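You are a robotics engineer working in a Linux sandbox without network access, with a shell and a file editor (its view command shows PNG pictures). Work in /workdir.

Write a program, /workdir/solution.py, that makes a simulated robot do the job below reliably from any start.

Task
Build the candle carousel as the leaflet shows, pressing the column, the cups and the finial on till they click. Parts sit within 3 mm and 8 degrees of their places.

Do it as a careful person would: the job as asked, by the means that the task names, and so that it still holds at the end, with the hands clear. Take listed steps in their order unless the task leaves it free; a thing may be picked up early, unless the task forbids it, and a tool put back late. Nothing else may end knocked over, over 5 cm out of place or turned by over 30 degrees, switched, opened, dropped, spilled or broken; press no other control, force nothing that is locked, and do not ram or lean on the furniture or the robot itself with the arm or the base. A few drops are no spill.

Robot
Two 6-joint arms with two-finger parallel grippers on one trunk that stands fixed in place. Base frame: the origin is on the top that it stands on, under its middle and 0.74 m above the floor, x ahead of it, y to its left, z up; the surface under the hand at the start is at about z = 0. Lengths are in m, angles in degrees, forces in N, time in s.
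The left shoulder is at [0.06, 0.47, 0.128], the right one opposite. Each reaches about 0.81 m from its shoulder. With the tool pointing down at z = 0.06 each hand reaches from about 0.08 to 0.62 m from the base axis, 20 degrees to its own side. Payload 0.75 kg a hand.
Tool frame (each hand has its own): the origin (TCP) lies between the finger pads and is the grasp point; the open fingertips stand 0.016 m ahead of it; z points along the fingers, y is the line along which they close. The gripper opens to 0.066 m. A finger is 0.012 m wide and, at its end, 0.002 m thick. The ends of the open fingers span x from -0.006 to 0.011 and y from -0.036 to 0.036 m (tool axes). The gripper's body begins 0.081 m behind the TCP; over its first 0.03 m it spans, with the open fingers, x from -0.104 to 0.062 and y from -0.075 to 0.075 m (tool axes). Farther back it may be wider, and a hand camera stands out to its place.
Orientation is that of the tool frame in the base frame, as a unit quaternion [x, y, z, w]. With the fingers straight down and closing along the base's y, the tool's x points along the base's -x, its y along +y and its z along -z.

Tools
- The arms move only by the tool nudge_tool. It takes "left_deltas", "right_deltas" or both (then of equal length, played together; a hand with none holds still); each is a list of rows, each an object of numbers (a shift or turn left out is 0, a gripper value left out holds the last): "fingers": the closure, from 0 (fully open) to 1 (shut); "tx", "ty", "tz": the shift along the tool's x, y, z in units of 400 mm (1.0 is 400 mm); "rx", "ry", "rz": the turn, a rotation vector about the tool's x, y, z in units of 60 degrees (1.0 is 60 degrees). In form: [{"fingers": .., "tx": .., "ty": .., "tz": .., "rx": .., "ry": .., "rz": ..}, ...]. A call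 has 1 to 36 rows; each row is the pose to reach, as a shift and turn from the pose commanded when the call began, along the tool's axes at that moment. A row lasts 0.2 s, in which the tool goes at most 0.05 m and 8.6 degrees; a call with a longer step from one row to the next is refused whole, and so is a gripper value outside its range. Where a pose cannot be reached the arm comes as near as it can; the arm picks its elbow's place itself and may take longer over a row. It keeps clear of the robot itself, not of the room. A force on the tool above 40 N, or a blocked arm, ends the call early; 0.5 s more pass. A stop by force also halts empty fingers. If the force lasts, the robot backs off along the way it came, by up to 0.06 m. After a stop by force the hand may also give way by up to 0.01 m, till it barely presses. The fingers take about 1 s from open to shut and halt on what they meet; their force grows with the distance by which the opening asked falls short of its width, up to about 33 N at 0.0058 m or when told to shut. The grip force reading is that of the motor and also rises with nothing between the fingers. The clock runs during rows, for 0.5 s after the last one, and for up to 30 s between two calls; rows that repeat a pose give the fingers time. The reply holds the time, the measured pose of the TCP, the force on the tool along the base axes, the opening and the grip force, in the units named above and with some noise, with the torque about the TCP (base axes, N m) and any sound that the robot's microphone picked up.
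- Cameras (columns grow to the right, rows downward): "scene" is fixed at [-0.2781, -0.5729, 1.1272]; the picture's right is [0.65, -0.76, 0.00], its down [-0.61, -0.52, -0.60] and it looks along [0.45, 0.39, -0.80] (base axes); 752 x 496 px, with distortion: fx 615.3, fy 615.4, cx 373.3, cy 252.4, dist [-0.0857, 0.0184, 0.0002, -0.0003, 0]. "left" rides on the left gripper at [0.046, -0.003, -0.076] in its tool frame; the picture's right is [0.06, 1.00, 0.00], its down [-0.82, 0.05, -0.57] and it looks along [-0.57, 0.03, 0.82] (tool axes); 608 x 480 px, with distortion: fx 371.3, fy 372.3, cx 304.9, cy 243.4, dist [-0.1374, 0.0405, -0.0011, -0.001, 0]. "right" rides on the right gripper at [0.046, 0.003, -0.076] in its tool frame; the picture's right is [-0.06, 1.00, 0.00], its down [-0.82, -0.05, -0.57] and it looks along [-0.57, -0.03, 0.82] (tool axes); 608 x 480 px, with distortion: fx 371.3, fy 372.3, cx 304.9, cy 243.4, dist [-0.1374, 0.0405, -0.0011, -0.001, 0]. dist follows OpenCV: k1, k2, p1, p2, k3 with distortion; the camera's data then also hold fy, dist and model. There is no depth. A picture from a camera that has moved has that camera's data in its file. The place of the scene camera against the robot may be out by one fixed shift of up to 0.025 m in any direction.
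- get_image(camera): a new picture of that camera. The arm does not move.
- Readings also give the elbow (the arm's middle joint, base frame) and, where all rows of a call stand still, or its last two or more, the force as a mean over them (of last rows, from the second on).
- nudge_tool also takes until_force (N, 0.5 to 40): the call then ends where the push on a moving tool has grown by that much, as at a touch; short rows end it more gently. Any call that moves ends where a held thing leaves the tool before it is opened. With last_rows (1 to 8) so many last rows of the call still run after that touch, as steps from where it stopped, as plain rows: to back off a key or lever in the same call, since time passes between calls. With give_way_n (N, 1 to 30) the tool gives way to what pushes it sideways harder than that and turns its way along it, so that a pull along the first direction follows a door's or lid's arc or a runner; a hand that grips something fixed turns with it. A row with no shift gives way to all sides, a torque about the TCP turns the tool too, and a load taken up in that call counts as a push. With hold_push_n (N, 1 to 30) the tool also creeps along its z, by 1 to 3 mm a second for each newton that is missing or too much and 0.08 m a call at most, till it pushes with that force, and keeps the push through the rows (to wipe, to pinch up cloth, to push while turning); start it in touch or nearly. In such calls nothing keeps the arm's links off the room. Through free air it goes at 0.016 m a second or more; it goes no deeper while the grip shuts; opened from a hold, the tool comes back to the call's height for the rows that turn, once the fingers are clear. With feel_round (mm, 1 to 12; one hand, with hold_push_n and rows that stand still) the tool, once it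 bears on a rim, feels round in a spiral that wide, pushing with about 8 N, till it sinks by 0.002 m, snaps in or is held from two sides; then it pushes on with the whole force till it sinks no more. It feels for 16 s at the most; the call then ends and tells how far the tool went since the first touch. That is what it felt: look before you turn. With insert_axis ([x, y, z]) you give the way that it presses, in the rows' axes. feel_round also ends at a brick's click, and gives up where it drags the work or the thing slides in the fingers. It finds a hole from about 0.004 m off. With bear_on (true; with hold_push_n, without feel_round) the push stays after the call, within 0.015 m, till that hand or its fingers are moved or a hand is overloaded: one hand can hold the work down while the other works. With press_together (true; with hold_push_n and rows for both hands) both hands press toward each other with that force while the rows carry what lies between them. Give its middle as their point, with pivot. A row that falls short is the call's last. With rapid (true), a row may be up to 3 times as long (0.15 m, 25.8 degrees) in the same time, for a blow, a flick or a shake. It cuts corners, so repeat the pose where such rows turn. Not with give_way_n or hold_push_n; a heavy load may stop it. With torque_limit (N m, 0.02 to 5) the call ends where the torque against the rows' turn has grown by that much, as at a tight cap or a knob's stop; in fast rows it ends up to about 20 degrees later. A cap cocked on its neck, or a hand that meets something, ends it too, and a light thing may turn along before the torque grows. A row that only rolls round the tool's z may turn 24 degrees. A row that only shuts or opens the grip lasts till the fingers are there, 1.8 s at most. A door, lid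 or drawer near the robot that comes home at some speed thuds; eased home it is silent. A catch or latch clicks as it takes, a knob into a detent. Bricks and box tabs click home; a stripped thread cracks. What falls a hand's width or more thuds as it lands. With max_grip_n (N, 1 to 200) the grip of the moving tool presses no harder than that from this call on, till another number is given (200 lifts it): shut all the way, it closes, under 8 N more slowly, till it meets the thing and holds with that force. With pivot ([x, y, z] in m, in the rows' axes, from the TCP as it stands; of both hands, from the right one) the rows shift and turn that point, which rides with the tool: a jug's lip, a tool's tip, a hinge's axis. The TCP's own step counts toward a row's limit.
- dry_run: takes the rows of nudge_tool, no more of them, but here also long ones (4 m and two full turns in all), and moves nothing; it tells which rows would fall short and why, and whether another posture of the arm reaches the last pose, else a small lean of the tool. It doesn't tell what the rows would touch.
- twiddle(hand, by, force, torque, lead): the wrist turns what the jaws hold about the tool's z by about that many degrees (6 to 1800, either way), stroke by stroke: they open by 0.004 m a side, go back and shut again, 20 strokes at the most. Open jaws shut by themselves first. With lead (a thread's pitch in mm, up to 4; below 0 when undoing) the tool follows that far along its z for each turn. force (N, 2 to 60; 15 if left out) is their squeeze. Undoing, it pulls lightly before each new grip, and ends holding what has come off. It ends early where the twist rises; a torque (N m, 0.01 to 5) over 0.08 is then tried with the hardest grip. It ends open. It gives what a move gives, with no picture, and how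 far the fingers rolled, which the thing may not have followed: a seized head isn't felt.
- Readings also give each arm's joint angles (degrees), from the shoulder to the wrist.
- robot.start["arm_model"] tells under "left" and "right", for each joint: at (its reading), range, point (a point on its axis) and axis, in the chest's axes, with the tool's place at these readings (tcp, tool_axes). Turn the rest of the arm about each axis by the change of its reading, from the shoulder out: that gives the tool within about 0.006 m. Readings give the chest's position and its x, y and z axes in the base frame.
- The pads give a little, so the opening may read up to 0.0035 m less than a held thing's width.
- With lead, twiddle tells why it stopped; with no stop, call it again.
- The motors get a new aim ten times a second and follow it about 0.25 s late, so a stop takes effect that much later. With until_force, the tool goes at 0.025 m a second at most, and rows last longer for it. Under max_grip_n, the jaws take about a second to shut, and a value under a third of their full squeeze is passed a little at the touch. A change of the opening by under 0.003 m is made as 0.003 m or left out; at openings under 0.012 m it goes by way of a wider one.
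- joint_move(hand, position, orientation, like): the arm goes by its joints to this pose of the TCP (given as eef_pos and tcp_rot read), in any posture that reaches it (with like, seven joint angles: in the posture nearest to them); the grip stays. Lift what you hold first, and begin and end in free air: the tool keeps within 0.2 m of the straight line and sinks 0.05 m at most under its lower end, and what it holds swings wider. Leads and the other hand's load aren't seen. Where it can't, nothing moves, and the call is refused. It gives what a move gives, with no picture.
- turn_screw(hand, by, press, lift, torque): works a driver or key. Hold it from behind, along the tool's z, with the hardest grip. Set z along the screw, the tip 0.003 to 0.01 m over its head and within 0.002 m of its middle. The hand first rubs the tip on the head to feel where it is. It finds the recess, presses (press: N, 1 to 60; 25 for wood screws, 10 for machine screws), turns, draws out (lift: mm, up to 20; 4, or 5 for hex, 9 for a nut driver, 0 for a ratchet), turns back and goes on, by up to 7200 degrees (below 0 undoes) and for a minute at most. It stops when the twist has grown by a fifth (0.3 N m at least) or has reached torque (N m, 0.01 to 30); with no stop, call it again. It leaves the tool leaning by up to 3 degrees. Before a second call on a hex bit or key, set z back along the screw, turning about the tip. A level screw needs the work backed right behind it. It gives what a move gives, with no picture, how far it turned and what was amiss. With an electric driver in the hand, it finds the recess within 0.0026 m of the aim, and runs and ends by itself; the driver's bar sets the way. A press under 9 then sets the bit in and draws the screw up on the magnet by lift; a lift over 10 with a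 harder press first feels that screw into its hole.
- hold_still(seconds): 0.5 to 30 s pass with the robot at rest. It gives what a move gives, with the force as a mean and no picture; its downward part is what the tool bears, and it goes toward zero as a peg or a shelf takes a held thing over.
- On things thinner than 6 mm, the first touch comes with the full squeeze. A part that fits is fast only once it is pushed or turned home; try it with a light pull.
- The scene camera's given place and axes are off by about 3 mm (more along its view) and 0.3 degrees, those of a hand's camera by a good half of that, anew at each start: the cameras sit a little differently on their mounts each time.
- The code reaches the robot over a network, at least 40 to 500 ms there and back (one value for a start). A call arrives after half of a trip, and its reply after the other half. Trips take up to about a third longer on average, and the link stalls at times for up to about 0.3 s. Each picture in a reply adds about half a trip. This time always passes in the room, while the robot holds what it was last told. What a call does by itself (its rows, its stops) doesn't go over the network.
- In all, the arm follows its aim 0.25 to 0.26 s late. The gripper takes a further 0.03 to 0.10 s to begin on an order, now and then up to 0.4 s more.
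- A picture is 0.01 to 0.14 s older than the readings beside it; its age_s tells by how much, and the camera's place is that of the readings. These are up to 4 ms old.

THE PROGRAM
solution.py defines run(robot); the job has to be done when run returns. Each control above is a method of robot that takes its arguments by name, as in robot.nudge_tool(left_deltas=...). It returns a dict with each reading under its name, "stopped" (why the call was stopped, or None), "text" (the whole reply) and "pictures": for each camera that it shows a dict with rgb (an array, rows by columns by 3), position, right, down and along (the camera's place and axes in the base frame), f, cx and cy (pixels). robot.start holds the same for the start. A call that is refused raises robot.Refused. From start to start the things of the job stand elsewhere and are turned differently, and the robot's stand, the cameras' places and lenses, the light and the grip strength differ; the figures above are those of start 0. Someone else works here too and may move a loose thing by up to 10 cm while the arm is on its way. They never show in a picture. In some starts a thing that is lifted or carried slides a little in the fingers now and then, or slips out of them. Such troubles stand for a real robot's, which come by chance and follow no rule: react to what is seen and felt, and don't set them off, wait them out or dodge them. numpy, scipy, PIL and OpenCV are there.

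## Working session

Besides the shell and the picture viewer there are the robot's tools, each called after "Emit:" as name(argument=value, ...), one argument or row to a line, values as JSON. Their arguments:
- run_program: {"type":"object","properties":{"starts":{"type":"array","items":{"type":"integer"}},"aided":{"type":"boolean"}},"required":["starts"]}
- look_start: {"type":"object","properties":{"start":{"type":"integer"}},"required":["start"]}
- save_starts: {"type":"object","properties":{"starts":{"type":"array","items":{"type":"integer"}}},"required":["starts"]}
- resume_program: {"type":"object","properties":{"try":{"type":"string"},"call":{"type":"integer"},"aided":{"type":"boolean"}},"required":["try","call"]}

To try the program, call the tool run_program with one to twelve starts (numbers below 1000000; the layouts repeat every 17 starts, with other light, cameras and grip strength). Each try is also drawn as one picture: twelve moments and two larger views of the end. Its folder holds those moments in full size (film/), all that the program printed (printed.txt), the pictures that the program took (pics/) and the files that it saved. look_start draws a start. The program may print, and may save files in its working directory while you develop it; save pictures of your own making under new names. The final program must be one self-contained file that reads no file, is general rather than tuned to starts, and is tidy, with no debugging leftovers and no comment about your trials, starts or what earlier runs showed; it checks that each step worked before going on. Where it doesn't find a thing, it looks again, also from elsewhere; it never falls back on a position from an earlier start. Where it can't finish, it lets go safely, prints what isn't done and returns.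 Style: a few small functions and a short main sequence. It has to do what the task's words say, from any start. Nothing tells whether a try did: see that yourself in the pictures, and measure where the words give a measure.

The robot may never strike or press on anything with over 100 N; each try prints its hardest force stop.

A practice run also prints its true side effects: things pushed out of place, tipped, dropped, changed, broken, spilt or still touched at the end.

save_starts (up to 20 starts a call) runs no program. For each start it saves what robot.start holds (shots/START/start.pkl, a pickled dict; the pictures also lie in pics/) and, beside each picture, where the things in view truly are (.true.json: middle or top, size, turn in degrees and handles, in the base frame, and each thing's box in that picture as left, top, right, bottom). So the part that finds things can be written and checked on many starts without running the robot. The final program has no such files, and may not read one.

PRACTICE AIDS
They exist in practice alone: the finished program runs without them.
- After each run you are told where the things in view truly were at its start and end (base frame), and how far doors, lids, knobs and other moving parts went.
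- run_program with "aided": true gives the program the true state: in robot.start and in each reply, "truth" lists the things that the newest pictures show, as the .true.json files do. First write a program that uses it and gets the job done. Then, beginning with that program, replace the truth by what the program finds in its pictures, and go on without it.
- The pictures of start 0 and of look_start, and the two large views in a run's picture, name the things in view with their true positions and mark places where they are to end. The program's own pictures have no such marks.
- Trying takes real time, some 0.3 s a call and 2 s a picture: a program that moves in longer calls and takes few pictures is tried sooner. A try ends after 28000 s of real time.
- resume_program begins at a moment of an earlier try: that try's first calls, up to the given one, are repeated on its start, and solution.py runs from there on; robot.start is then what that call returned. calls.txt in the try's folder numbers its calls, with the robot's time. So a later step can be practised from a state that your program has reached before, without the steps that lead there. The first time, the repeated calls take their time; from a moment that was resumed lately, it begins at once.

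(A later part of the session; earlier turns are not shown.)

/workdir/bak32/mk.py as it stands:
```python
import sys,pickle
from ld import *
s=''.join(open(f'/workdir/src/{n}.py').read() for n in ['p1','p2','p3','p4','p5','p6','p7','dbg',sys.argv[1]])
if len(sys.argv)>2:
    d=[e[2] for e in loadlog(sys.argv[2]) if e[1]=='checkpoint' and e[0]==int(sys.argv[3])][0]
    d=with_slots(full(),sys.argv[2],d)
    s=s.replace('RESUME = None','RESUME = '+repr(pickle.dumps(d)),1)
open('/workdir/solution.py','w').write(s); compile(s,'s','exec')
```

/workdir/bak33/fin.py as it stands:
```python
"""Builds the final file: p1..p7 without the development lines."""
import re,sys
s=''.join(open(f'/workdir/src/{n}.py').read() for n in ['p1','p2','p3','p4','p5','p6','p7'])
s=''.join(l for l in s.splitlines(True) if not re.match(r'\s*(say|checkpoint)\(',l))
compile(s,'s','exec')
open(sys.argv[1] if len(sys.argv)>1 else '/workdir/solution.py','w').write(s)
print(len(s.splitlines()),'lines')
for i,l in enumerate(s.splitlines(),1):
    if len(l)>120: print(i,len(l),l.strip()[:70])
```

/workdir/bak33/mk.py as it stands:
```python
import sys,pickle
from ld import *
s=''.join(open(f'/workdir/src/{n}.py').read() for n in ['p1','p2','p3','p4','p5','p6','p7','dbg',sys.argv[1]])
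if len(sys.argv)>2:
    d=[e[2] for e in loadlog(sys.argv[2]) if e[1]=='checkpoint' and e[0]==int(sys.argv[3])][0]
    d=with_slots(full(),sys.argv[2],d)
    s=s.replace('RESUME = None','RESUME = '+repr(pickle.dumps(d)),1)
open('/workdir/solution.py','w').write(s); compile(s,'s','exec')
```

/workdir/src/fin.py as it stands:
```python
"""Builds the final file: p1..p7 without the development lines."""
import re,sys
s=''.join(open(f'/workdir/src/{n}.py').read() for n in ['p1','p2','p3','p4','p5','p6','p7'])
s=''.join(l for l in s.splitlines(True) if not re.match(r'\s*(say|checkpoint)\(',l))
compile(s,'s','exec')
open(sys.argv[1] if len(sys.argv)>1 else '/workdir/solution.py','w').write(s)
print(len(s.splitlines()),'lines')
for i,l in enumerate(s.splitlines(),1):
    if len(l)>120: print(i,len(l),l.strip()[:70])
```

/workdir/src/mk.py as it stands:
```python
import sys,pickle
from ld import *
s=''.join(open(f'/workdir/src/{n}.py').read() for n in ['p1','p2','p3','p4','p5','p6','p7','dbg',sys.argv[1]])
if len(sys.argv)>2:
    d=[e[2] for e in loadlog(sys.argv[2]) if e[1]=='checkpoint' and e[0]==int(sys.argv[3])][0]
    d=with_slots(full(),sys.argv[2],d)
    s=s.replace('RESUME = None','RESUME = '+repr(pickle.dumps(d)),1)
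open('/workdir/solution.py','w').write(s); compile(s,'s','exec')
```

```bash
sed -n 1451,1791p /workdir/solution.py
```

```text
    Gives how far above the goal it ends, and where it first touched."""
    def gap():
        return apply(arm.tool(), [tip])[0] - goal

    plunge, height = arm.plunger(tip), gap()[2]
    depth, aside, force, touch, waits = 0, np.zeros(2), 0, None, 4
    while not arm.clicked and arm.read("wrist_force")[2] < HARDEST_PUSH and gap()[2] > -OVERSHOOT:
        held_up = depth - (height - gap()[2]) > 4.5 * MM
        if touch is None and (held_up or gap()[2] < how.entry - MM):
            touch = gap()[:2]
        drift = np.zeros(2) if touch is None else gap()[:2] - touch
        if touch is None:
            aside -= 0.7 * gap()[:2]
        elif how.clicks and norm(drift) > DRIFT:
            aside -= 0.5 * drift
        if held_up:
            force += 2.5
        elif touch is None and waits and gap()[2] < how.entry + 5 * MM and norm(gap()[:2]) > 0.7 * MM:
            waits -= 1
        else:
            depth += 2.5 * MM
        under_way = gap()[2] < how.inside and (how.clicks or gap()[2] > 1.5 * MM)
        if force > how.pushes[bool(under_way)] or norm(drift) > 2.5 * DRIFT:
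            break
        plunge(depth, aside, force)
    end = gap()
    arm.relax()
    return end[2], end[:2] if touch is None else touch


def entry_pose(seat):
    """The pose in which a part is pushed into its seat; the hub tips toward a vane that bears on it."""
    if seat.kind is not VANE:
        return seat.pose
    return shift(*seat.pose[:3, 3]) @ turn("z", heading(seat.pose[:, 0])) @ turn("y", DROOP)


def insert(shop, arm, seat, spin):
    """Tries spot after spot round the seat, the likeliest first, till the load goes in."""
    def caught(spot):
        return np.exp(-(norm(spots - spot, axis=1) / CAPTURE) ** 4)

    how, foot = HANDLING[seat.kind], np.array([0, 0, seat.kind.corners[:, 2].min()])
    spots = np.mgrid[-4:4.1:0.5, -4:4.1:0.5].reshape(2, -1).T * MM
    sight = (seat.pose @ spin)[:2, :3] @ (foot - apply(inv(arm.load.pose), [CAMERA])[0]) / 0.11
    odds = np.exp(-norm(spots - 0.5 * np.outer(spots @ sight, sight) / max(sight @ sight, 1), axis=1) / (1.3 * MM))
    for _ in range(7):
        arm.glide(shift(z=how.entry + 12 * MM) @ entry_pose(seat) @ spin @ inv(arm.load.pose), 0.25)
        view = check_hold(arm)
        if seat.host.kind is HUB:
            refit_host(shop, seat.host, [view])
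        spot = max(spots, key=lambda spot: caught(spot) @ odds)
        pose, tip = entry_pose(seat) @ spin, apply(arm.load.pose, [foot])[0]
        goal = apply(seat.pose, [foot + [0, 0, how.entry]])[0] + [*spot, -how.entry]
        hover = shift(*goal + [0, 0, how.entry + 10 * MM] - apply(pose, [foot])[0]) @ pose
        joints = arm.reach(hover @ inv(arm.load.pose))
        if not (arm.hold_known and shop.relief().admits(arm, joints, arm.read("opening"), 0)[0]):
            raise Setback(f"the {seat.kind.name} has turned too far in the hand")
        arm.settle(hover @ inv(arm.load.pose), tip, MM)
        height, touch = sink(arm, how, tip, goal)
        entered = -OVERSHOOT < height < how.inside
        if arm.clicked if seat.kind in (COLUMN, CUP) else entered:
            return
        odds *= 1 - (0.5 if entered else 0.93) * caught(spot + touch)
    raise Setback(f"the {seat.kind.name} does not go into its seat")


def fit(shop, arm, seat, spin, view):
    """Carries the load to a seat, puts it in, lets go and looks whether it sits there."""
    spy_on_host(shop, arm, seat, shift(z=LIFT) @ seat.pose @ spin @ inv(arm.load.pose), view)
    views = [check_hold(arm)]
    if seat.host.kind in (CUP, COLUMN):
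        refit_host(shop, shop.star, views)
    refit_host(shop, seat.host, views)
    travel(arm, shop.relief(), arm.reach(shift(z=LIFT) @ seat.pose @ spin @ inv(arm.load.pose)))
    insert(shop, arm, seat, spin)
    if seat not in sum(shop.steps, []) or (seat.kind is FINIAL and not arm.clicked):
        shop.loose.append(Part(seat.kind, seat.pose))
        return let_go(arm, shop.relief(shop.loose[-1:]))
    shop.built.append(seat)
    let_go(arm, shop.relief([seat]))
    open_wide(arm, shop.relief())
    views = [arm.look()]
    if seat.kind in (HUB, VANE):
        refit_host(shop, seat if seat.kind is HUB else seat.host, views)
    if not arm.clicked:
        examine(shop, seat, views, 5 * MM)
    if seat not in shop.built:
        raise Setback(f"the {seat.kind.name} did not stay in its seat")


def lay_down(shop, arm, place, spin):
    """Sets the load down on the board and notes how it lies."""
    tool = place.pose @ spin @ inv(arm.load.pose)
    travel(arm, shop.relief(), arm.reach(shift(z=LIFT) @ tool))
    arm.glide(shift(z=12 * MM) @ tool, 0.25)
    check_hold(arm)
    sink(arm, Handling((), 0, (), 0, 0, (0, 0)), arm.load.middle(), place.middle())
    let_go(arm, shop.relief(floor=0))
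    shop.loose.append(place)
    open_wide(arm, shop.relief())
    refit(shop, place, [arm.look()])


def places_as_held(shop, arm):
    """Places just over the free board for a load that is held too crookedly to be laid down in one of its ways."""
    for place in itertools.islice(resting_places(shop, arm.load), 100):
        tool = pointing_down(shop.dice.uniform(0, 360), shop.dice.uniform(-30, 30))
        lowest, middle = apply(tool, fingers_and(arm.load, 0))[:, 2].min(), apply(tool, [arm.load.middle()])[0]
        yield Part(place.kind, shift(*(place.middle() - middle)[:2], BOARD + 4 * MM - lowest) @ tool @ arm.load.pose)


def deliver(shop, arm, places):
    """Brings the load to the first of these places that it can go to, or else to any free place."""
    view, free = check_hold(arm), itertools.islice(resting_places(shop, arm.load), 200)
    place, spin = best_place(shop, arm, itertools.chain(places * arm.hold_known, free, places_as_held(shop, arm)))
    fit(shop, arm, place, spin, view) if place.host else lay_down(shop, arm, place, spin)


def move(shop, part, place, number, grip):
    arm = shop.arms[number]
    shop.use(arm)
    take(shop, arm, part, grip)
    deliver(shop, arm, [place] + shop.stands(part.kind))


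def shove(shop, part):
    """Pushes a part along the table with shut fingers; whether that can be done or not, it is then sought anew."""
    arm, start, end = best_shove(shop, part)
    if not arm:
        return shop.loose.remove(part)
    shop.use(arm)
    arm.set_opening(0)
    travel(arm, shop.relief(), arm.solve(start @ shift(z=-STAND_OFF)))
    arm.glide(start @ shift(z=-0.022))
    close_in(arm, start)
    shop.loose.remove(part)
    arm.glide(end, 0.15)
    withdraw(arm)


def press_finial(shop, finial, seat):
    """Presses the finial, which stands on its pin, till it clicks: the fingers bear on its cone like a fork."""
    leans = np.array([[0], [73], [-73], [66], [-66], [59], [-59]])
    forks = shift(z=0.034) @ pointing_down(np.arange(0, 360, 15), leans) @ shift(*-FORK)
    costs = np.array([awkwardness(arm, shop.relief([finial]), FINIAL, seat.pose @ forks) for arm in shop.arms])
    costs += np.minimum(abs(leans), 73 - abs(leans)) / 14 + shop.stumbles * shop.dice.random(costs.shape)
    if np.isinf(costs.min()):
        raise Setback("no hand can press the finial")
    number, *best = np.unravel_index(costs.argmin(), costs.shape)
    arm, fork = shop.arms[number], seat.pose @ forks[tuple(best)]
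    shop.use(arm)
    travel(arm, shop.relief(), arm.solve(fork @ shift(z=-STAND_OFF)))
    open_wide(arm, shop.relief())
    refit(shop, finial, [arm.look()])
    if not sits_in(seat, finial.pose, 8 * MM):
        raise Setback("the finial does not stand on its pin")
    fork, arm.clicked = shift(*(finial.pose - seat.pose)[:2, 3]) @ fork, False
    arm.glide(shift(z=0.022) @ fork, 0.25)
    arm.settle(shift(z=0.02) @ fork, FORK, MM)
    arm.set_opening(FORK_OPENING)
    with contextlib.suppress(Setback):
        sink(arm, Handling((), 0, (), 0.006, 0, (45, 45)), FORK, apply(fork, [FORK])[0])
    if arm.clicked:
        shop.loose.remove(finial)
        shop.built.append(seat)
    arm.set_opening(HANDLING[FINIAL].width + SLACK)
    withdraw(arm)
    if not arm.clicked:
        raise Setback("the finial does not click")


def turn_fan(shop, hub, angle):
    """Turns the hub, by sixty degrees at the most, with a vane that lies loosely between the fingers."""
    axis, options, play = shift(*hub.pose[:3, 3]), [], np.sign(angle) * 9
    arc = axis @ turn("z", np.linspace(0, np.clip(angle, -60, 60) + play, 8)) @ inv(axis)
    astride = grips(VANE)[0][:, 0, ::2][grips(VANE)[1][:, ::2] < UNFIT]
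    vanes = [part for part in shop.built if part.host is hub]
    for vane, arm in itertools.product(vanes, [arm for arm in shop.arms if not arm.load]):
        tools = arc[:, None] @ vane.pose @ astride
        joints, relief = arm.solve(tools), shop.relief(vanes)
        costs = awkwardness(arm, shop.relief([vane]), VANE, tools[0]) + awkwardness(arm, relief, VANE, tools[-1])
        costs[~(in_range(joints).all(0) & (abs(np.diff(joints, axis=0)).max((0, 2)) < 25))] = np.inf
        options.append((costs.min(), arm, vane, astride[costs.argmin()]))
    cost, arm, vane, grip = min(options, key=lambda option: option[0], default=[np.inf] * 4)
    if np.isinf(cost):
        raise Setback("no hand can turn the hub")
    shop.use(arm)
    travel(arm, shop.relief(), arm.solve(vane.pose @ grip @ shift(z=-STAND_OFF)))
    open_wide(arm, shop.relief())
    refit_host(shop, hub, [arm.look()])
    arm.set_opening(0.022)
    arm.glide(vane.pose @ grip @ shift(z=-0.022))
    close_in(arm, vane.pose @ grip)
    arc = arc[:2 + np.cumprod(in_range(arm.solve(arc[2:] @ vane.pose @ grip @ shift(z=-STAND_OFF)))).sum()]
    arm.follow(arm.reach(arc[1:] @ vane.pose @ grip), 0.25, rest=1)
    hub.pose = arc[-1] @ hub.pose @ turn("z", -play)
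    withdraw(arm)
    open_wide(arm, shop.relief())
    refit_host(shop, hub, [arm.look()])


# ------------------------------------------------------------------ the job

PATIENCE = 10       # setbacks in a row after which the work is given up


def prepare(shop):
    """Calibrates the arms and finds the star base and the parts."""
    high = shop.lookout()
    for arm in shop.arms:
        travel(arm, high, PARKED)
    shop.star.pose = calibrate(shop.arms, high, shop.stumbles)
    shop.built, shop.kit, shop.trouble_spot = [shop.star], shop.star.pose[:2, 3], None
    search(shop)
    shop.racks = racks_under(shop.loose)
    shop.slots = slots_under(shop.loose)


def back_off(shop, arm):
    """Takes the arm out of the work; it keeps its load unless that is lost or has clicked home."""
    shop.trouble_spot = arm.tool()[:3, 3]
    if arm.load:
        arm.set_opening(0)
        if arm.clicked and HANDLING[arm.load.kind].clicks:
            seats = [seat for seat in shop.free(sum(shop.steps, [])) if seat.kind is arm.load.kind]
            shop.built.append(min(seats, key=lambda seat: norm(seat.middle() - shop.trouble_spot)))
            let_go(arm, shop.relief(shop.built[-1:]))
        elif not has_load(arm):
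            arm.set_opening(HANDLING[arm.load.kind].width + SLACK / 2)
            arm.load = None
    for up, back in [(LIFT, 0), (LIFT, 0.02)] if arm.load else [(0, 0.03), (LIFT, 0)]:
        if not shop.relief().clears(apply(arm.tool(), fingers_and(arm.load, arm.read("opening"))), 2 * ROOMY):
            with contextlib.suppress(Setback):
                arm.glide(shift(z=up) @ arm.tool() @ shift(z=-back), 0.25)
    travel(arm, shop.relief(), PARKED)
    if not arm.load:
        arm.set_opening(0.066)


def find_star(shop, views):
    """Measures the star base where it was, or else where it has been moved to."""
    with contextlib.suppress(Setback):
        return refit_host(shop, shop.star, views)
    found = [sighting for view in views for sighting in sightings(view, STAR, STAR.rests, BOARD)]
    for pose in confirmed(views, STAR, found):
        yaw = heading(shop.star.pose[:, 0])
        shop.star.pose = shift(*pose[:2, 3], BOARD) @ turn("z", yaw + wrap(heading(pose[:, 0]) - yaw, 72))
        return refit_host(shop, shop.star, views)
    raise Setback("the star base is not to be seen")


def inspect(shop):
    """Looks at the carousel from both sides and notes what sits on it."""
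    top = max(part.skin()[:, 2].max() for part in shop.built)
    point = np.r_[shop.star.pose[:2, 3], max(0.04, top - 0.1)]
    sides = (1, -1) if shop.busy is shop.arms[0] else (-1, 1)
    views = [shop.look(point + [0, 0.02 * side, 0], 2 * shop.stumbles + (side < 0), side) for side in sides]
    find_star(shop, views)
    for seats in shop.steps:
        for seat in seats:
            if seat.kind is HUB and seat in shop.built:
                with contextlib.suppress(Setback):
                    refit_host(shop, seat, views)
            bare = not any(part.host is seat for part in shop.built)
            if bare and not (seat in shop.built and HANDLING[seat.kind].clicks):
                examine(shop, seat, views, 10 * MM)
        if shop.free(seats):
            break


def advance(shop, seats):
    """Makes the next move toward filling these seats."""
    if seats[0].kind is VANE and len(seats) < STOCK[VANE] and (angle := fan_turn(shop, seats)):
        return turn_fan(shop, seats[0].host, angle)
    for arm in shop.arms:
        if arm.load:
            shop.use(arm)
            own = [seat for seat in seats if seat.kind is arm.load.kind and shop.stumbles % 3]
            return deliver(shop, arm, own + shop.stands(arm.load.kind) * (shop.stumbles < 6))
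    for finial in shop.due(FINIAL):
        if seats[0].kind is FINIAL and sits_in(seats[0], finial.pose, 8 * MM):
            return press_finial(shop, finial, seats[0])
    if planned := next_move(shop, seats):
        return move(shop, *planned)
    shove(shop, max(shop.due(seats[0].kind), key=lambda part: tilt(part.pose)))
    raise Setback(f"a {seats[0].kind.name} lay where no hand could take it")


def build(shop):
    """Works through the leaflet's steps from where the work stands, and checks the result."""
    for seats in shop.steps:
        if shop.free(seats) and seats[0].kind in (CUP, CANDLE, HUB) and not any(arm.load for arm in shop.arms):
            for early in finial_moves(shop):
                move(shop, *early)
        for _ in range(4 * len(seats) + 4):
            if count := len(shop.free(seats)):
                advance(shop, shop.free(seats))
                shop.stumbles *= len(shop.free(seats)) == count
        if shop.free(seats):
            raise Setback(f"the moves do not bring the {seats[0].kind.name} to its seat")
    inspect(shop)
    if shop.free(sum(shop.steps, [])):
        raise Setback("a part has left its seat")


def take_stock(shop):
    """Finds out how things stand, at the start or after a setback."""
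    if not shop.built:
        return prepare(shop)
    if shop.busy:
        back_off(shop, shop.busy)
    inspect(shop)
    search(shop)


def finish(shop, troubles):
    """Sets down what is still held, takes the hands clear and tells what is not done."""
    for arm in shop.arms:
        for _ in range(3):
            with contextlib.suppress(*troubles):
                shop.use(arm)
                back_off(shop, arm)
                if not arm.load:
                    break
                deliver(shop, arm, [])
    undone = [seat.kind.name for seat in shop.free(sum(shop.steps, []))]
    print("Not fitted: " + ", ".join(undone) if undone else "The carousel is built.")


def run(robot):
    shop, troubles = Workshop(robot), (Setback, robot.Refused, ValueError, cv2.error)
    while shop.stumbles < PATIENCE:
        try:
            take_stock(shop)
            build(shop)
            break
        except troubles as trouble:
            print("Setback:", trouble)
            shop.stumbles += 1
    finish(shop, troubles)
```

```bash
cp /workdir/solution.py /workdir/final_v1.py; mkdir -p /workdir/bak34; cp /workdir/src/p?.py /workdir/src/fin.py /workdir/src/mk.py /workdir/bak34/; md5sum /workdir/solution.py; free -m; df -h /workdir | tail -1; ps aux --sort=-rss | head -5
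```

```text
18ce3cb3695d6e9b3ec93582ad89d373  /workdir/solution.py
               total        used        free      shared  buff/cache   available
Mem:            3984         393        3417          13         438        3591
Swap:              0           0           0
/dev/vda        252G  9.6G   72G  12% /
USER       PID %CPU %MEM    VSZ   RSS TTY      STAT START   TIME COMMAND
root         1  0.5  0.3  67844 14936 ?        S<Ll Dec30   9:54 /process_api --firecracker-init --addr 0.0.0.0:2024 --max-ws-buffer-size 32768 --block-local-connections --log-vsock-port 5002 --control-vsock-port 5001 --listen-vsock-port 2024 --tcp-readiness-only --auth-required
agent    29755  0.0  0.1   7112  4232 ?        R    11:22   0:00 ps aux --sort=-rss
agent      435  0.0  0.0   6152  3628 ?        Ss   Dec30   0:01 bash /dev/fd/3
```

Emit:
run_program(
  starts=[466,467,468,469,470,471,472,473,474,475,476,477],
  aided=false,
)

```text
start 466: the program ran to its end; ended at 1544 s after 1156 calls; force stops 0; side effects: none; picture: runs/034_start466/film.png
truly, at the start (base frame, m): star base middle [0.337, -0.042, 0.03], turned -90.0 degrees; carousel candle middle [0.303, 0.321, 0.059], turned -90.0 degrees; carousel candle middle [0.303, 0.277, 0.059], turned -90.0 degrees; carousel candle middle [0.303, 0.233, 0.059], turned -90.0 degrees; carousel candle middle [0.303, 0.189, 0.059], turned -90.0 degrees; carousel candle middle [0.303, 0.145, 0.059], turned -90.0 degrees; fan hub middle [0.468, -0.177, 0.033], turned -90.0 degrees; fan vane middle [0.443, 0.32, 0.041], turned 0.0 degrees; fan vane middle [0.443, 0.258, 0.041], turned 0.0 degrees; fan vane middle [0.443, 0.196, 0.041], turned 0.0 degrees; fan vane middle [0.443, -0.28, 0.041],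 turned 0.0 degrees; fan vane middle [0.443, -0.342, 0.041], turned 0.0 degrees; fan vane middle [0.443, -0.404, 0.041], turned 0.0 degrees; centre column middle [0.454, 0.118, 0.027], turned -135.0 degrees; candle cup middle [0.246, -0.41, 0.027], turned 37.0 degrees; candle cup middle [0.318, -0.401, 0.027], turned -107.0 degrees
truly, at the end (base frame, m): star base middle [0.337, -0.042, 0.03], turned -90.0 degrees; carousel candle middle [0.26, -0.09, 0.086], turned 5.0 degrees; carousel candle middle [0.354, 0.038, 0.086], turned -65.0 degrees; carousel candle middle [0.26, 0.008, 0.086], turned 5.0 degrees; carousel candle middle [0.354, -0.121, 0.086], turned -15.0 degrees; fan hub middle [0.328, -0.042, 0.207], turned -26.0 degrees; fan vane middle [0.387, -0.003, 0.209], turned 34.0 degrees; fan vane middle [0.323, 0.029, 0.208], turned 94.0 degrees; fan vane middle [0.333, -0.113, 0.203], turned -86.0 degrees; fan vane middle [0.264, -0.011, 0.205], turned 154.0 degrees; fan vane middle [0.269, -0.082, 0.202], turned -146.0 degrees; fan vane middle [0.392, -0.073, 0.207], turned -26.0 degrees; centre column middle [0.328, -0.042, 0.124], turned 54.0 degrees; candle cup middle [0.354, -0.122, 0.049], turned -65.0 degrees; candle cup middle [0.26, 0.007, 0.049], turned -178.0 degrees; candle cup middle [0.412, -0.042, 0.049], turned 174.0 degrees
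Setback: a cup is not where it was
The carousel is built.

start 467: the program ran to its end; ended at 1497 s after 1040 calls; force stops 0; side effects: none; picture: runs/034_start467/film.png
truly, at the start (base frame, m): star base middle [0.337, 0.008, 0.03], turned -90.0 degrees; carousel candle middle [0.303, 0.371, 0.059], turned -90.0 degrees; carousel candle middle [0.303, 0.327, 0.059], turned -90.0 degrees; carousel candle middle [0.303, 0.283, 0.059], turned -90.0 degrees; carousel candle middle [0.303, 0.239, 0.059], turned -90.0 degrees; carousel candle middle [0.303, 0.195, 0.059], turned -90.0 degrees; fan hub middle [0.468, -0.127, 0.033], turned -90.0 degrees; fan vane middle [0.443, 0.37, 0.041], turned 0.0 degrees; fan vane middle [0.443, 0.308, 0.041], turned 0.0 degrees; fan vane middle [0.443, 0.246, 0.041], turned 0.0 degrees; fan vane middle [0.443, -0.23, 0.041], turned 0.0 degrees; fan vane middle [0.443, -0.292, 0.041], turned 0.0 degrees; fan vane middle [0.443, -0.354, 0.041], turned 0.0 degrees; centre column middle [0.424, 0.183, 0.027], turned 164.0 degrees; candle cup middle [0.24, -0.261, 0.027], turned 166.0 degrees; candle cup middle [0.37, -0.148, 0.027], turned 65.0 degrees
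truly, at the end (base frame, m): star base middle [0.337, 0.008, 0.03], turned -91.0 degrees; carousel candle middle [0.412, 0.007, 0.086], turned 21.0 degrees; carousel candle middle [0.354, 0.088, 0.086], turned -75.0 degrees; carousel candle middle [0.26, 0.058, 0.086], turned -4.0 degrees; carousel candle middle [0.259, -0.04, 0.086], turned 98.0 degrees; carousel candle middle [0.354, -0.071, 0.087], turned -27.0 degrees; fan hub middle [0.328, 0.008, 0.207], turned -121.0 degrees; fan vane middle [0.292, -0.053, 0.208], turned -121.0 degrees; fan vane middle [0.399, 0.007, 0.203], turned -1.0 degrees; fan vane middle [0.294, 0.071, 0.206], turned 119.0 degrees; fan vane middle [0.257, 0.01, 0.209], turned 179.0 degrees; fan vane middle [0.364, 0.069, 0.203], turned 59.0 degrees; fan vane middle [0.363, -0.054, 0.206], turned -61.0 degrees; centre column middle [0.328, 0.008, 0.124], turned 41.0 degrees; candle cup middle [0.353, -0.072, 0.049], turned -76.0 degrees; candle cup middle [0.259, -0.041, 0.049], turned 80.0 degrees
The carousel is built.

start 468: the program ran to its end; ended at 1356 s after 1015 calls; force stops 0; side effects: none; picture: runs/034_start468/film.png
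truly, at the start (base frame, m): star base middle [0.337, 0.008, 0.03], turned -90.0 degrees; carousel candle middle [0.303, 0.371, 0.059], turned -90.0 degrees; carousel candle middle [0.303, 0.327, 0.059], turned -90.0 degrees; carousel candle middle [0.303, 0.283, 0.059], turned -90.0 degrees; carousel candle middle [0.303, 0.239, 0.059], turned -90.0 degrees; carousel candle middle [0.303, 0.195, 0.059], turned -90.0 degrees; fan hub middle [0.468, -0.127, 0.033], turned -90.0 degrees; fan vane middle [0.443, 0.37, 0.041], turned 0.0 degrees; fan vane middle [0.443, 0.308, 0.04], turned 0.0 degrees; fan vane middle [0.443, 0.246, 0.041], turned 0.0 degrees; fan vane middle [0.443, -0.23, 0.041], turned 0.0 degrees; fan vane middle [0.443, -0.292, 0.041], turned 0.0 degrees; fan vane middle [0.443, -0.354, 0.041], turned 0.0 degrees; centre column middle [0.392, 0.185, 0.026], turned 61.0 degrees; candle cup middle [0.188, -0.258, 0.015], turned -130.0 degrees; candle cup middle [0.323, -0.215, 0.027], turned -90.0 degrees
truly, at the end (base frame, m): star base middle [0.337, 0.008, 0.03], turned -90.0 degrees; carousel candle middle [0.412, 0.008, 0.086], turned 38.0 degrees; carousel candle middle [0.26, -0.042, 0.087], turned -35.0 degrees; carousel candle middle [0.26, 0.058, 0.086], turned -86.0 degrees; carousel candle middle [0.354, 0.088, 0.087], turned -16.0 degrees; carousel candle middle [0.354, -0.071, 0.086], turned -154.0 degrees; fan hub middle [0.327, 0.008, 0.207], turned -88.0 degrees; fan vane middle [0.267, -0.03, 0.202], turned -148.0 degrees; fan vane middle [0.264, 0.041, 0.203], turned 152.0 degrees; fan vane middle [0.388, 0.046, 0.209], turned 32.0 degrees; fan vane middle [0.325, 0.079, 0.206], turned 92.0 degrees; fan vane middle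 [0.33, -0.063, 0.205], turned -88.0 degrees; fan vane middle [0.39, -0.025, 0.208], turned -28.0 degrees; centre column middle [0.328, 0.008, 0.124], turned 62.0 degrees; candle cup middle [0.412, 0.008, 0.049], turned 170.0 degrees; candle cup middle [0.353, -0.072, 0.049], turned 159.0 degrees
The carousel is built.

start 469: the program ran to its end; ended at 1590 s after 1124 calls; force stops 0; side effects: none; picture: runs/034_start469/film.png
truly, at the start (base frame, m): star base middle [0.337, 0.008, 0.03], turned -90.0 degrees; carousel candle middle [0.303, 0.371, 0.059], turned -90.0 degrees; carousel candle middle [0.303, 0.327, 0.059], turned -90.0 degrees; carousel candle middle [0.303, 0.283, 0.059], turned -90.0 degrees; carousel candle middle [0.303, 0.239, 0.059], turned -90.0 degrees; carousel candle middle [0.303, 0.195, 0.059], turned -90.0 degrees; fan hub middle [0.468, -0.127, 0.033], turned -90.0 degrees; fan vane middle [0.443, 0.37, 0.041], turned 0.0 degrees; fan vane middle [0.443, 0.308, 0.041], turned 0.0 degrees; fan vane middle [0.443, 0.246, 0.041], turned 0.0 degrees; fan vane middle [0.443, -0.23, 0.041], turned 0.0 degrees; fan vane middle [0.443, -0.292, 0.041], turned 0.0 degrees; fan vane middle [0.443, -0.354, 0.041], turned 0.0 degrees; centre column middle [0.481, 0.027, 0.027], turned -117.0 degrees; candle cup middle [0.168, -0.237, 0.015], turned -73.0 degrees; candle cup middle [0.365, -0.168, 0.027], turned -7.0 degrees
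truly, at the end (base frame, m): star base middle [0.337, 0.008, 0.03], turned -90.0 degrees; carousel candle middle [0.26, 0.057, 0.086], turned -45.0 degrees; carousel candle middle [0.412, 0.007, 0.087], turned 44.0 degrees; carousel candle middle [0.26, -0.042, 0.086], turned -10.0 degrees; carousel candle middle [0.354, 0.088, 0.086], turned -3.0 degrees; carousel candle middle [0.354, -0.072, 0.086], turned -32.0 degrees; fan hub middle [0.328, 0.008, 0.207], turned -91.0 degrees; fan vane middle [0.39, 0.042, 0.203], turned 29.0 degrees; fan vane middle [0.327, -0.063, 0.208], turned -91.0 degrees; fan vane middle [0.267, 0.044, 0.206], turned 149.0 degrees; fan vane middle [0.329, 0.079, 0.203], turned 89.0 degrees; fan vane middle [0.266, -0.027, 0.208], turned -151.0 degrees; fan vane middle [0.389, -0.029, 0.206], turned -31.0 degrees; centre column middle [0.328, 0.008, 0.124], turned -161.0 degrees; candle cup middle [0.26, 0.057, 0.049], turned 22.0 degrees; candle cup middle [0.412, 0.008, 0.049], turned 93.0 degrees
Setback: the left arm fell short: stopped in row 7 (left hand): the held thing left the tool; the commanded pose is now the measured one
Setback: a cup is not where it was
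Setback: the right arm fell short: stopped in row 6 (right hand): the held thing left the tool; the commanded pose is now the measured one
The carousel is built.

start 470: the program ran to its end; ended at 1585 s after 1135 calls; force stops 0; side effects: none; picture: runs/034_start470/film.png
truly, at the start (base frame, m): star base middle [0.337, 0.008, 0.03], turned -90.0 degrees; carousel candle middle [0.303, 0.371, 0.059], turned -90.0 degrees; carousel candle middle [0.303, 0.327, 0.059], turned -90.0 degrees; carousel candle middle [0.303, 0.283, 0.059], turned -90.0 degrees; carousel candle middle [0.303, 0.239, 0.059], turned -90.0 degrees; carousel candle middle [0.303, 0.195, 0.059], turned -90.0 degrees; fan hub middle [0.468, -0.127, 0.033], turned -90.0 degrees; fan vane middle [0.443, 0.37, 0.041], turned 0.0 degrees; fan vane middle [0.443, 0.308, 0.04], turned 0.0 degrees; fan vane middle [0.443, 0.246, 0.041], turned 0.0 degrees; fan vane middle [0.443, -0.23, 0.041], turned 0.0 degrees; fan vane middle [0.443, -0.292, 0.041], turned 0.0 degrees; fan vane middle [0.443, -0.354, 0.041], turned 0.0 degrees; centre column middle [0.4, 0.18, 0.026], turned 70.0 degrees; candle cup middle [0.294, -0.141, 0.027], turned 18.0 degrees; candle cup middle [0.323, -0.215, 0.027], turned -90.0 degrees
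truly, at the end (base frame, m): star base middle [0.337, 0.008, 0.03], turned -90.0 degrees; carousel candle middle [0.354, 0.088, 0.086], turned 64.0 degrees; carousel candle middle [0.412, 0.008, 0.086], turned 52.0 degrees; carousel candle middle [0.261, -0.042, 0.087], turned -56.0 degrees; carousel candle middle [0.261, 0.058, 0.087], turned -76.0 degrees; carousel candle middle [0.354, -0.072, 0.086], turned -24.0 degrees; fan hub middle [0.329, 0.008, 0.207], turned -95.0 degrees; fan vane middle [0.264, -0.022, 0.206], turned -155.0 degrees; fan vane middle [0.335, 0.079, 0.205], turned 85.0 degrees; fan vane middle [0.387, -0.033, 0.205], turned -35.0 degrees; fan vane middle [0.271, 0.049, 0.206], turned 145.0 degrees; fan vane middle [0.393, 0.038, 0.205], turned 25.0 degrees; fan vane middle [0.323, -0.063, 0.206], turned -95.0 degrees; centre column middle [0.328, 0.008, 0.124], turned 60.0 degrees; candle cup middle [0.261, -0.041, 0.049], turned 45.0 degrees; candle cup middle [0.355, -0.072, 0.049], turned 108.0 degrees
The carousel is built.

start 471: the program ran to its end; ended at 2065 s after 1207 calls; force stops 0; side effects: none; picture: runs/034_start471/film.png
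truly, at the start (base frame, m): star base middle [0.337, 0.008, 0.03], turned -90.0 degrees; carousel candle middle [0.303, 0.371, 0.059], turned -90.0 degrees; carousel candle middle [0.303, 0.327, 0.059], turned -90.0 degrees; carousel candle middle [0.303, 0.283, 0.059], turned -90.0 degrees; carousel candle middle [0.303, 0.239, 0.059], turned -90.0 degrees; carousel candle middle [0.303, 0.195, 0.059], turned -90.0 degrees; fan hub middle [0.468, -0.127, 0.033], turned -90.0 degrees; fan vane middle [0.443, 0.37, 0.041], turned 0.0 degrees; fan vane middle [0.443, 0.308, 0.041], turned 0.0 degrees; fan vane middle [0.443, 0.246, 0.041], turned 0.0 degrees; fan vane middle [0.443, -0.23, 0.041], turned 0.0 degrees; fan vane middle [0.443, -0.292, 0.04], turned 0.0 degrees; fan vane middle [0.443, -0.354, 0.041], turned 0.0 degrees; centre column middle [0.484, 0.172, 0.027], turned -110.0 degrees; candle cup middle [0.2, -0.333, 0.018], turned -102.0 degrees; candle cup middle [0.32, -0.184, 0.027], turned 95.0 degrees
truly, at the end (base frame, m): star base middle [0.337, 0.008, 0.03], turned -90.0 degrees; carousel candle middle [0.412, 0.009, 0.086], turned 19.0 degrees; carousel candle middle [0.26, -0.041, 0.086], turned 82.0 degrees; carousel candle middle [0.353, 0.089, 0.087], turned 60.0 degrees; carousel candle middle [0.26, 0.056, 0.086], turned 108.0 degrees; carousel candle middle [0.354, -0.072, 0.086], turned -145.0 degrees; fan hub middle [0.328, 0.009, 0.207], turned -22.0 degrees; fan vane middle [0.394, -0.018, 0.207], turned -22.0 degrees; fan vane middle [0.318, 0.079, 0.202], turned 98.0 degrees; fan vane middle [0.485, 0.057, 0.025], turned 55.0 degrees; fan vane middle [0.383, 0.053, 0.203], turned 38.0 degrees; fan vane middle [0.272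, -0.036, 0.208], turned -142.0 degrees; fan vane middle [0.262, 0.035, 0.205], turned 158.0 degrees; centre column middle [0.328, 0.008, 0.124], turned 41.0 degrees; candle cup middle [0.412, 0.008, 0.049], turned 168.0 degrees; candle cup middle [0.354, -0.072, 0.049], turned -103.0 degrees
Setback: the right arm fell short: stopped in row 5 (right hand): the held thing left the tool; the commanded pose is now the measured one
Setback: the left arm fell short: stopped in row 5 (left hand): the held thing left the tool; the commanded pose is now the measured one
Setback: no hand can bring a vane to its seat
Setback: a vane lay where no hand could take it
Setback: a vane lay where no hand could take it
Setback: a vane lay where no hand could take it
Setback: a vane lay where no hand could take it
Setback: a vane lay where no hand could take it
Setback: a vane lay where no hand could take it
Setback: a vane lay where no hand could take it
Setback: a vane lay where no hand could take it
Setback: a vane lay where no hand could take it
Not fitted: vane, finial

start 472: the program ran to its end; ended at 1437 s after 1034 calls; force stops 0; side effects: none; picture: runs/034_start472/film.png
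truly, at the start (base frame, m): star base middle [0.337, 0.008, 0.03], turned -90.0 degrees; carousel candle middle [0.303, 0.371, 0.059], turned -90.0 degrees; carousel candle middle [0.303, 0.327, 0.059], turned -90.0 degrees; carousel candle middle [0.303, 0.283, 0.059], turned -90.0 degrees; carousel candle middle [0.303, 0.239, 0.059], turned -90.0 degrees; carousel candle middle [0.303, 0.195, 0.059], turned -90.0 degrees; fan hub middle [0.468, -0.127, 0.033], turned -90.0 degrees; fan vane middle [0.443, 0.37, 0.041], turned 0.0 degrees; fan vane middle [0.443, 0.308, 0.041], turned 0.0 degrees; fan vane middle [0.443, 0.246, 0.041], turned 0.0 degrees; fan vane middle [0.443, -0.23, 0.041], turned 0.0 degrees; fan vane middle [0.443, -0.292, 0.041], turned 0.0 degrees; fan vane middle [0.443, -0.354, 0.041], turned 0.0 degrees; centre column middle [0.494, 0.134, 0.027], turned 80.0 degrees; candle cup middle [0.191, -0.276, 0.015], turned -148.0 degrees; candle cup middle [0.385, -0.141, 0.027], turned 21.0 degrees
truly, at the end (base frame, m): star base middle [0.337, 0.008, 0.03], turned -90.0 degrees; carousel candle middle [0.412, 0.008, 0.086], turned 16.0 degrees; carousel candle middle [0.354, 0.088, 0.086], turned 26.0 degrees; carousel candle middle [0.26, -0.04, 0.086], turned 6.0 degrees; carousel candle middle [0.259, 0.058, 0.086], turned -18.0 degrees; carousel candle middle [0.354, -0.071, 0.086], turned -78.0 degrees; fan hub middle [0.327, 0.008, 0.207], turned -150.0 degrees; fan vane middle [0.266, -0.028, 0.202], turned -150.0 degrees; fan vane middle [0.328, 0.079, 0.207], turned 90.0 degrees; fan vane middle [0.389, -0.028, 0.208], turned -30.0 degrees; fan vane middle [0.266, 0.044, 0.203], turned 150.0 degrees; fan vane middle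 [0.328, -0.063, 0.205], turned -90.0 degrees; fan vane middle [0.389, 0.044, 0.209], turned 30.0 degrees; centre column middle [0.328, 0.008, 0.124], turned 39.0 degrees; candle cup middle [0.354, -0.072, 0.049], turned -121.0 degrees; candle cup middle [0.26, -0.041, 0.049], turned 126.0 degrees
The carousel is built.

start 473: the program ran to its end; ended at 1643 s after 1079 calls; force stops 0; side effects: none; picture: runs/034_start473/film.png
truly, at the start (base frame, m): star base middle [0.337, 0.008, 0.03], turned -90.0 degrees; carousel candle middle [0.303, 0.371, 0.059], turned -90.0 degrees; carousel candle middle [0.303, 0.327, 0.059], turned -90.0 degrees; carousel candle middle [0.303, 0.283, 0.059], turned -90.0 degrees; carousel candle middle [0.303, 0.239, 0.059], turned -90.0 degrees; carousel candle middle [0.303, 0.195, 0.059], turned -90.0 degrees; fan hub middle [0.468, -0.127, 0.033], turned -90.0 degrees; fan vane middle [0.443, 0.37, 0.041], turned 0.0 degrees; fan vane middle [0.443, 0.308, 0.04], turned 0.0 degrees; fan vane middle [0.443, 0.246, 0.041], turned 0.0 degrees; fan vane middle [0.443, -0.23, 0.041], turned 0.0 degrees; fan vane middle [0.443, -0.292, 0.041], turned 0.0 degrees; fan vane middle [0.443, -0.354, 0.041], turned 0.0 degrees; centre column middle [0.503, 0.054, 0.026], turned -12.0 degrees; candle cup middle [0.201, -0.345, 0.015], turned 162.0 degrees; candle cup middle [0.342, -0.153, 0.027], turned -37.0 degrees
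truly, at the end (base frame, m): star base middle [0.337, 0.008, 0.03], turned -90.0 degrees; carousel candle middle [0.26, -0.041, 0.087], turned -59.0 degrees; carousel candle middle [0.259, 0.058, 0.086], turned 5.0 degrees; carousel candle middle [0.355, 0.087, 0.087], turned 44.0 degrees; carousel candle middle [0.412, 0.007, 0.086], turned -148.0 degrees; carousel candle middle [0.353, -0.071, 0.086], turned -27.0 degrees; fan hub middle [0.328, 0.008, 0.207], turned -95.0 degrees; fan vane middle [0.322, -0.063, 0.206], turned -95.0 degrees; fan vane middle [0.334, 0.079, 0.206], turned 85.0 degrees; fan vane middle [0.392, 0.039, 0.204], turned 25.0 degrees; fan vane middle [0.387, -0.032, 0.204], turned -35.0 degrees; fan vane middle [0.27, 0.049, 0.207], turned 145.0 degrees; fan vane middle [0.264, -0.022, 0.207], turned -155.0 degrees; centre column middle [0.328, 0.008, 0.124], turned 39.0 degrees; candle cup middle [0.412, 0.008, 0.049], turned 100.0 degrees; candle cup middle [0.353, -0.072, 0.049], turned -22.0 degrees
Setback: a cup is not where it was
The carousel is built.

start 474: the program ran to its end; ended at 1608 s after 1008 calls; force stops 0; side effects: none; picture: runs/034_start474/film.png
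truly, at the start (base frame, m): star base middle [0.333, 0.053, 0.03], turned -91.0 degrees; carousel candle middle [0.304, 0.416, 0.059], turned -91.0 degrees; carousel candle middle [0.303, 0.372, 0.059], turned -91.0 degrees; carousel candle middle [0.302, 0.328, 0.059], turned -91.0 degrees; carousel candle middle [0.302, 0.284, 0.059], turned -91.0 degrees; carousel candle middle [0.301, 0.24, 0.059], turned -91.0 degrees; fan hub middle [0.462, -0.084, 0.033], turned -91.0 degrees; fan vane middle [0.444, 0.413, 0.041], turned -1.0 degrees; fan vane middle [0.443, 0.351, 0.04], turned -1.0 degrees; fan vane middle [0.442, 0.289, 0.041], turned -1.0 degrees; fan vane middle [0.436, -0.187, 0.041], turned -1.0 degrees; fan vane middle [0.435, -0.249, 0.041], turned -1.0 degrees; fan vane middle [0.434, -0.311, 0.041], turned -1.0 degrees; centre column middle [0.44, 0.21, 0.027], turned -65.0 degrees; candle cup middle [0.238, -0.19, 0.027], turned 90.0 degrees; candle cup middle [0.329, -0.135, 0.027], turned -64.0 degrees
truly, at the end (base frame, m): star base middle [0.333, 0.052, 0.03], turned -90.0 degrees; carousel candle middle [0.349, -0.028, 0.086], turned -110.0 degrees; carousel candle middle [0.256, 0.003, 0.086], turned 128.0 degrees; carousel candle middle [0.351, 0.133, 0.087], turned 164.0 degrees; carousel candle middle [0.408, 0.053, 0.086], turned 155.0 degrees; carousel candle middle [0.257, 0.102, 0.086], turned 83.0 degrees; fan hub middle [0.324, 0.053, 0.207], turned -87.0 degrees; fan vane middle [0.264, 0.014, 0.207], turned -147.0 degrees; fan vane middle [0.384, 0.091, 0.205], turned 33.0 degrees; fan vane middle [0.32, 0.124, 0.202], turned 93.0 degrees; fan vane middle [0.387, 0.021, 0.208], turned -27.0 degrees; fan vane middle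 [0.261, 0.085, 0.203], turned 153.0 degrees; fan vane middle [0.327, -0.018, 0.209], turned -87.0 degrees; centre column middle [0.324, 0.052, 0.124], turned 55.0 degrees; candle cup middle [0.408, 0.052, 0.049], turned 57.0 degrees; candle cup middle [0.256, 0.004, 0.049], turned 40.0 degrees
Setback: a cup is not where it was
The carousel is built.

start 475: the program ran to its end; ended at 1434 s after 1010 calls; force stops 0; side effects: none; picture: runs/034_start475/film.png
truly, at the start (base frame, m): star base middle [0.337, 0.008, 0.03], turned -90.0 degrees; carousel candle middle [0.303, 0.371, 0.059], turned -90.0 degrees; carousel candle middle [0.303, 0.327, 0.059], turned -90.0 degrees; carousel candle middle [0.303, 0.283, 0.059], turned -90.0 degrees; carousel candle middle [0.303, 0.239, 0.059], turned -90.0 degrees; carousel candle middle [0.303, 0.195, 0.059], turned -90.0 degrees; fan hub middle [0.468, -0.127, 0.033], turned -90.0 degrees; fan vane middle [0.443, 0.37, 0.041], turned 0.0 degrees; fan vane middle [0.443, 0.308, 0.041], turned 0.0 degrees; fan vane middle [0.443, 0.246, 0.041], turned 0.0 degrees; fan vane middle [0.443, -0.23, 0.041], turned 0.0 degrees; fan vane middle [0.443, -0.292, 0.041], turned 0.0 degrees; fan vane middle [0.443, -0.354, 0.041], turned 0.0 degrees; centre column middle [0.498, 0.064, 0.024], turned -31.0 degrees; candle cup middle [0.185, -0.13, 0.015], turned 159.0 degrees; candle cup middle [0.323, -0.215, 0.027], turned -90.0 degrees
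truly, at the end (base frame, m): star base middle [0.337, 0.008, 0.03], turned -90.0 degrees; carousel candle middle [0.412, 0.009, 0.086], turned 24.0 degrees; carousel candle middle [0.354, 0.089, 0.087], turned 98.0 degrees; carousel candle middle [0.259, 0.058, 0.086], turned 50.0 degrees; carousel candle middle [0.26, -0.041, 0.086], turned 122.0 degrees; carousel candle middle [0.353, -0.072, 0.087], turned -80.0 degrees; fan hub middle [0.327, 0.008, 0.207], turned -152.0 degrees; fan vane middle [0.265, -0.026, 0.204], turned -152.0 degrees; fan vane middle [0.388, -0.029, 0.207], turned -32.0 degrees; fan vane middle [0.33, 0.079, 0.206], turned 88.0 degrees; fan vane middle [0.39, 0.042, 0.207], turned 28.0 degrees; fan vane middle [0.267, 0.046, 0.204], turned 148.0 degrees; fan vane middle [0.325, -0.063, 0.205], turned -92.0 degrees; centre column middle [0.328, 0.008, 0.124], turned 168.0 degrees; candle cup middle [0.354, 0.088, 0.049], turned 28.0 degrees; candle cup middle [0.26, -0.041, 0.049], turned -136.0 degrees
The carousel is built.

start 476: the program ran to its end; ended at 1853 s after 1062 calls; force stops 0; side effects: none; picture: runs/034_start476/film.png
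truly, at the start (base frame, m): star base middle [0.337, -0.042, 0.03], turned -90.0 degrees; carousel candle middle [0.303, 0.321, 0.059], turned -90.0 degrees; carousel candle middle [0.303, 0.277, 0.059], turned -90.0 degrees; carousel candle middle [0.303, 0.233, 0.059], turned -90.0 degrees; carousel candle middle [0.303, 0.189, 0.059], turned -90.0 degrees; carousel candle middle [0.303, 0.145, 0.059], turned -90.0 degrees; fan hub middle [0.468, -0.177, 0.033], turned -90.0 degrees; fan vane middle [0.443, 0.32, 0.041], turned 0.0 degrees; fan vane middle [0.443, 0.258, 0.041], turned 0.0 degrees; fan vane middle [0.443, 0.196, 0.041], turned 0.0 degrees; fan vane middle [0.443, -0.28, 0.041], turned 0.0 degrees; fan vane middle [0.443, -0.342, 0.041], turned 0.0 degrees; fan vane middle [0.443, -0.404, 0.041], turned 0.0 degrees; centre column middle [0.394, 0.115, 0.027], turned -168.0 degrees; candle cup middle [0.371, -0.212, 0.027], turned 55.0 degrees; candle cup middle [0.25, -0.22, 0.027], turned -132.0 degrees
truly, at the end (base frame, m): star base middle [0.337, -0.042, 0.03], turned -90.0 degrees; carousel candle middle [0.26, -0.092, 0.086], turned 43.0 degrees; carousel candle middle [0.26, 0.006, 0.087], turned 42.0 degrees; carousel candle middle [0.353, 0.039, 0.086], turned 26.0 degrees; carousel candle middle [0.411, -0.042, 0.086], turned 136.0 degrees; carousel candle middle [0.354, -0.122, 0.086], turned -138.0 degrees; fan hub middle [0.328, -0.043, 0.207], turned -89.0 degrees; fan vane middle [0.265, -0.009, 0.205], turned 151.0 degrees; fan vane middle [0.388, -0.006, 0.209], turned 31.0 degrees; fan vane middle [0.39, -0.077, 0.206], turned -28.0 degrees; fan vane middle [0.33, -0.114, 0.203], turned -88.0 degrees; fan vane middle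 [0.326, 0.029, 0.208], turned 91.0 degrees; fan vane middle [0.267, -0.08, 0.203], turned -149.0 degrees; centre column middle [0.328, -0.042, 0.124], turned 44.0 degrees; candle cup middle [0.354, 0.038, 0.049], turned -129.0 degrees; candle cup middle [0.26, 0.007, 0.049], turned 154.0 degrees
The carousel is built.

start 477: the program ran to its end; ended at 1379 s after 1040 calls; force stops 0; side effects: none; picture: runs/034_start477/film.png
truly, at the start (base frame, m): star base middle [0.337, 0.008, 0.03], turned -90.0 degrees; carousel candle middle [0.303, 0.371, 0.059], turned -90.0 degrees; carousel candle middle [0.303, 0.327, 0.059], turned -90.0 degrees; carousel candle middle [0.303, 0.283, 0.059], turned -90.0 degrees; carousel candle middle [0.303, 0.239, 0.059], turned -90.0 degrees; carousel candle middle [0.303, 0.195, 0.059], turned -90.0 degrees; fan hub middle [0.468, -0.127, 0.033], turned -90.0 degrees; fan vane middle [0.443, 0.37, 0.041], turned 0.0 degrees; fan vane middle [0.443, 0.308, 0.041], turned 0.0 degrees; fan vane middle [0.443, 0.246, 0.041], turned 0.0 degrees; fan vane middle [0.443, -0.23, 0.041], turned 0.0 degrees; fan vane middle [0.443, -0.292, 0.041], turned 0.0 degrees; fan vane middle [0.443, -0.354, 0.041], turned 0.0 degrees; centre column middle [0.43, 0.163, 0.027], turned -169.0 degrees; candle cup middle [0.176, -0.21, 0.015], turned 82.0 degrees; candle cup middle [0.34, -0.145, 0.027], turned -49.0 degrees
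truly, at the end (base frame, m): star base middle [0.337, 0.008, 0.03], turned -90.0 degrees; carousel candle middle [0.411, 0.01, 0.087], turned 18.0 degrees; carousel candle middle [0.26, 0.057, 0.086], turned -83.0 degrees; carousel candle middle [0.353, 0.088, 0.086], turned 178.0 degrees; carousel candle middle [0.26, -0.04, 0.086], turned -107.0 degrees; carousel candle middle [0.354, -0.072, 0.086], turned 0.0 degrees; fan hub middle [0.327, 0.008, 0.207], turned -144.0 degrees; fan vane middle [0.393, -0.02, 0.208], turned -24.0 degrees; fan vane middle [0.262, 0.037, 0.203], turned 156.0 degrees; fan vane middle [0.385, 0.05, 0.209], turned 36.0 degrees; fan vane middle [0.335, -0.063, 0.205], turned -84.0 degrees; fan vane middle [0.32, 0.079, 0.206], turned 96.0 degrees; fan vane middle [0.27, -0.034, 0.202], turned -144.0 degrees; centre column middle [0.328, 0.008, 0.124], turned 37.0 degrees; candle cup middle [0.354, 0.088, 0.049], turned -174.0 degrees; candle cup middle [0.412, 0.008, 0.049], turned -135.0 degrees
The carousel is built.
```

```bash
md5sum /workdir/solution.py /workdir/final_v1.py; cd /workdir/runs; ls 034_start466 034_start466/film | head -40; for d in 034_*; do echo $d snaps $(grep -ciE "snap|click" $d/calls.txt) thuds $(grep -ci "thud" $d/calls.txt) left $(grep -ci "left the tool" $d/calls.txt) pics $(ls $d/pics | wc -l); done; tail -3 034_start466/calls.txt | cut -c1-300; cat /workdir/st
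```

```text
18ce3cb3695d6e9b3ec93582ad89d373  /workdir/solution.py
18ce3cb3695d6e9b3ec93582ad89d373  /workdir/final_v1.py
034_start466:
calls.txt
film
film.png
pics
printed.txt
solution.py

034_start466/film:
00_0s.png
01_39s.png
02_89s.png
03_136s.png
04_255s.png
05_352s.png
06_545s.png
07_751s.png
08_925s.png
09_1080s.png
10_1332s.png
11_1544s.png
034_start466 snaps 0 thuds 0 left 0 pics 382
034_start467 snaps 0 thuds 0 left 0 pics 348
034_start468 snaps 0 thuds 0 left 0 pics 344
034_start469 snaps 0 thuds 0 left 0 pics 398
034_start470 snaps 0 thuds 0 left 0 pics 380
034_start471 snaps 0 thuds 0 left 0 pics 420
034_start472 snaps 0 thuds 0 left 0 pics 352
034_start473 snaps 0 thuds 0 left 0 pics 394
034_start474 snaps 0 thuds 0 left 0 pics 356
034_start475 snaps 0 thuds 0 left 0 pics 348
034_start476 snaps 0 thuds 0 left 0 pics 354
034_start477 snaps 0 thuds 0 left 0 pics 346
1154 1541.2 s joint_move
1155 1542.2 s nudge_tool
1156 1543.6 s nudge_tool
#!/usr/bin/env python3
"""st run [kind]: insertion statistics"""
import sys,re,glob,collections
tot=collections.defaultdict(list)
for d in sorted(glob.glob(f'/workdir/runs/{sys.argv[1]}*')):
  line=collections.defaultdict(str)
  for l in open(d+'/say.txt'):
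    m=re.match(r'\[(\d+) \d+s\] (.*)',l)
    if not m: continue
    n,t=int(m[1]),m[2]; nums=lambda s:[float(x) for x in re.findall(r'-?\d+\.?\d*',s)]
    if t.startswith('end'): end=nums(t); ck=t.split()[-1]=='True'
    if t.startswith('touch'):
        w=t.split(); ok=w[2]=='True'; line[w[1]]+='+' if ok else '-'; tot[w[1]].append((ok,end))
        if sys.argv[2:]==[w[1]] and (not ok or len(sys.argv)>3): print(d[-3:],n,w[2],end,ck)
  print(d[-3:],' '.join(f'{k[:3]} {v}' for k,v in line.items()))
import numpy as np
np.set_printoptions(precision=1,suppress=True)
for k,v in tot.items():
    g=np.array([e for ok,e in v if ok]); print(k,len(g),'of',len(v),'xy rms',np.sqrt((g[:,:2]**2).sum(1).mean()).round(1),'z',np.percentile(g[:,2],[0,10,50,90,100]),'F',np.percentile(g[:,3],[0,50,100]))
```

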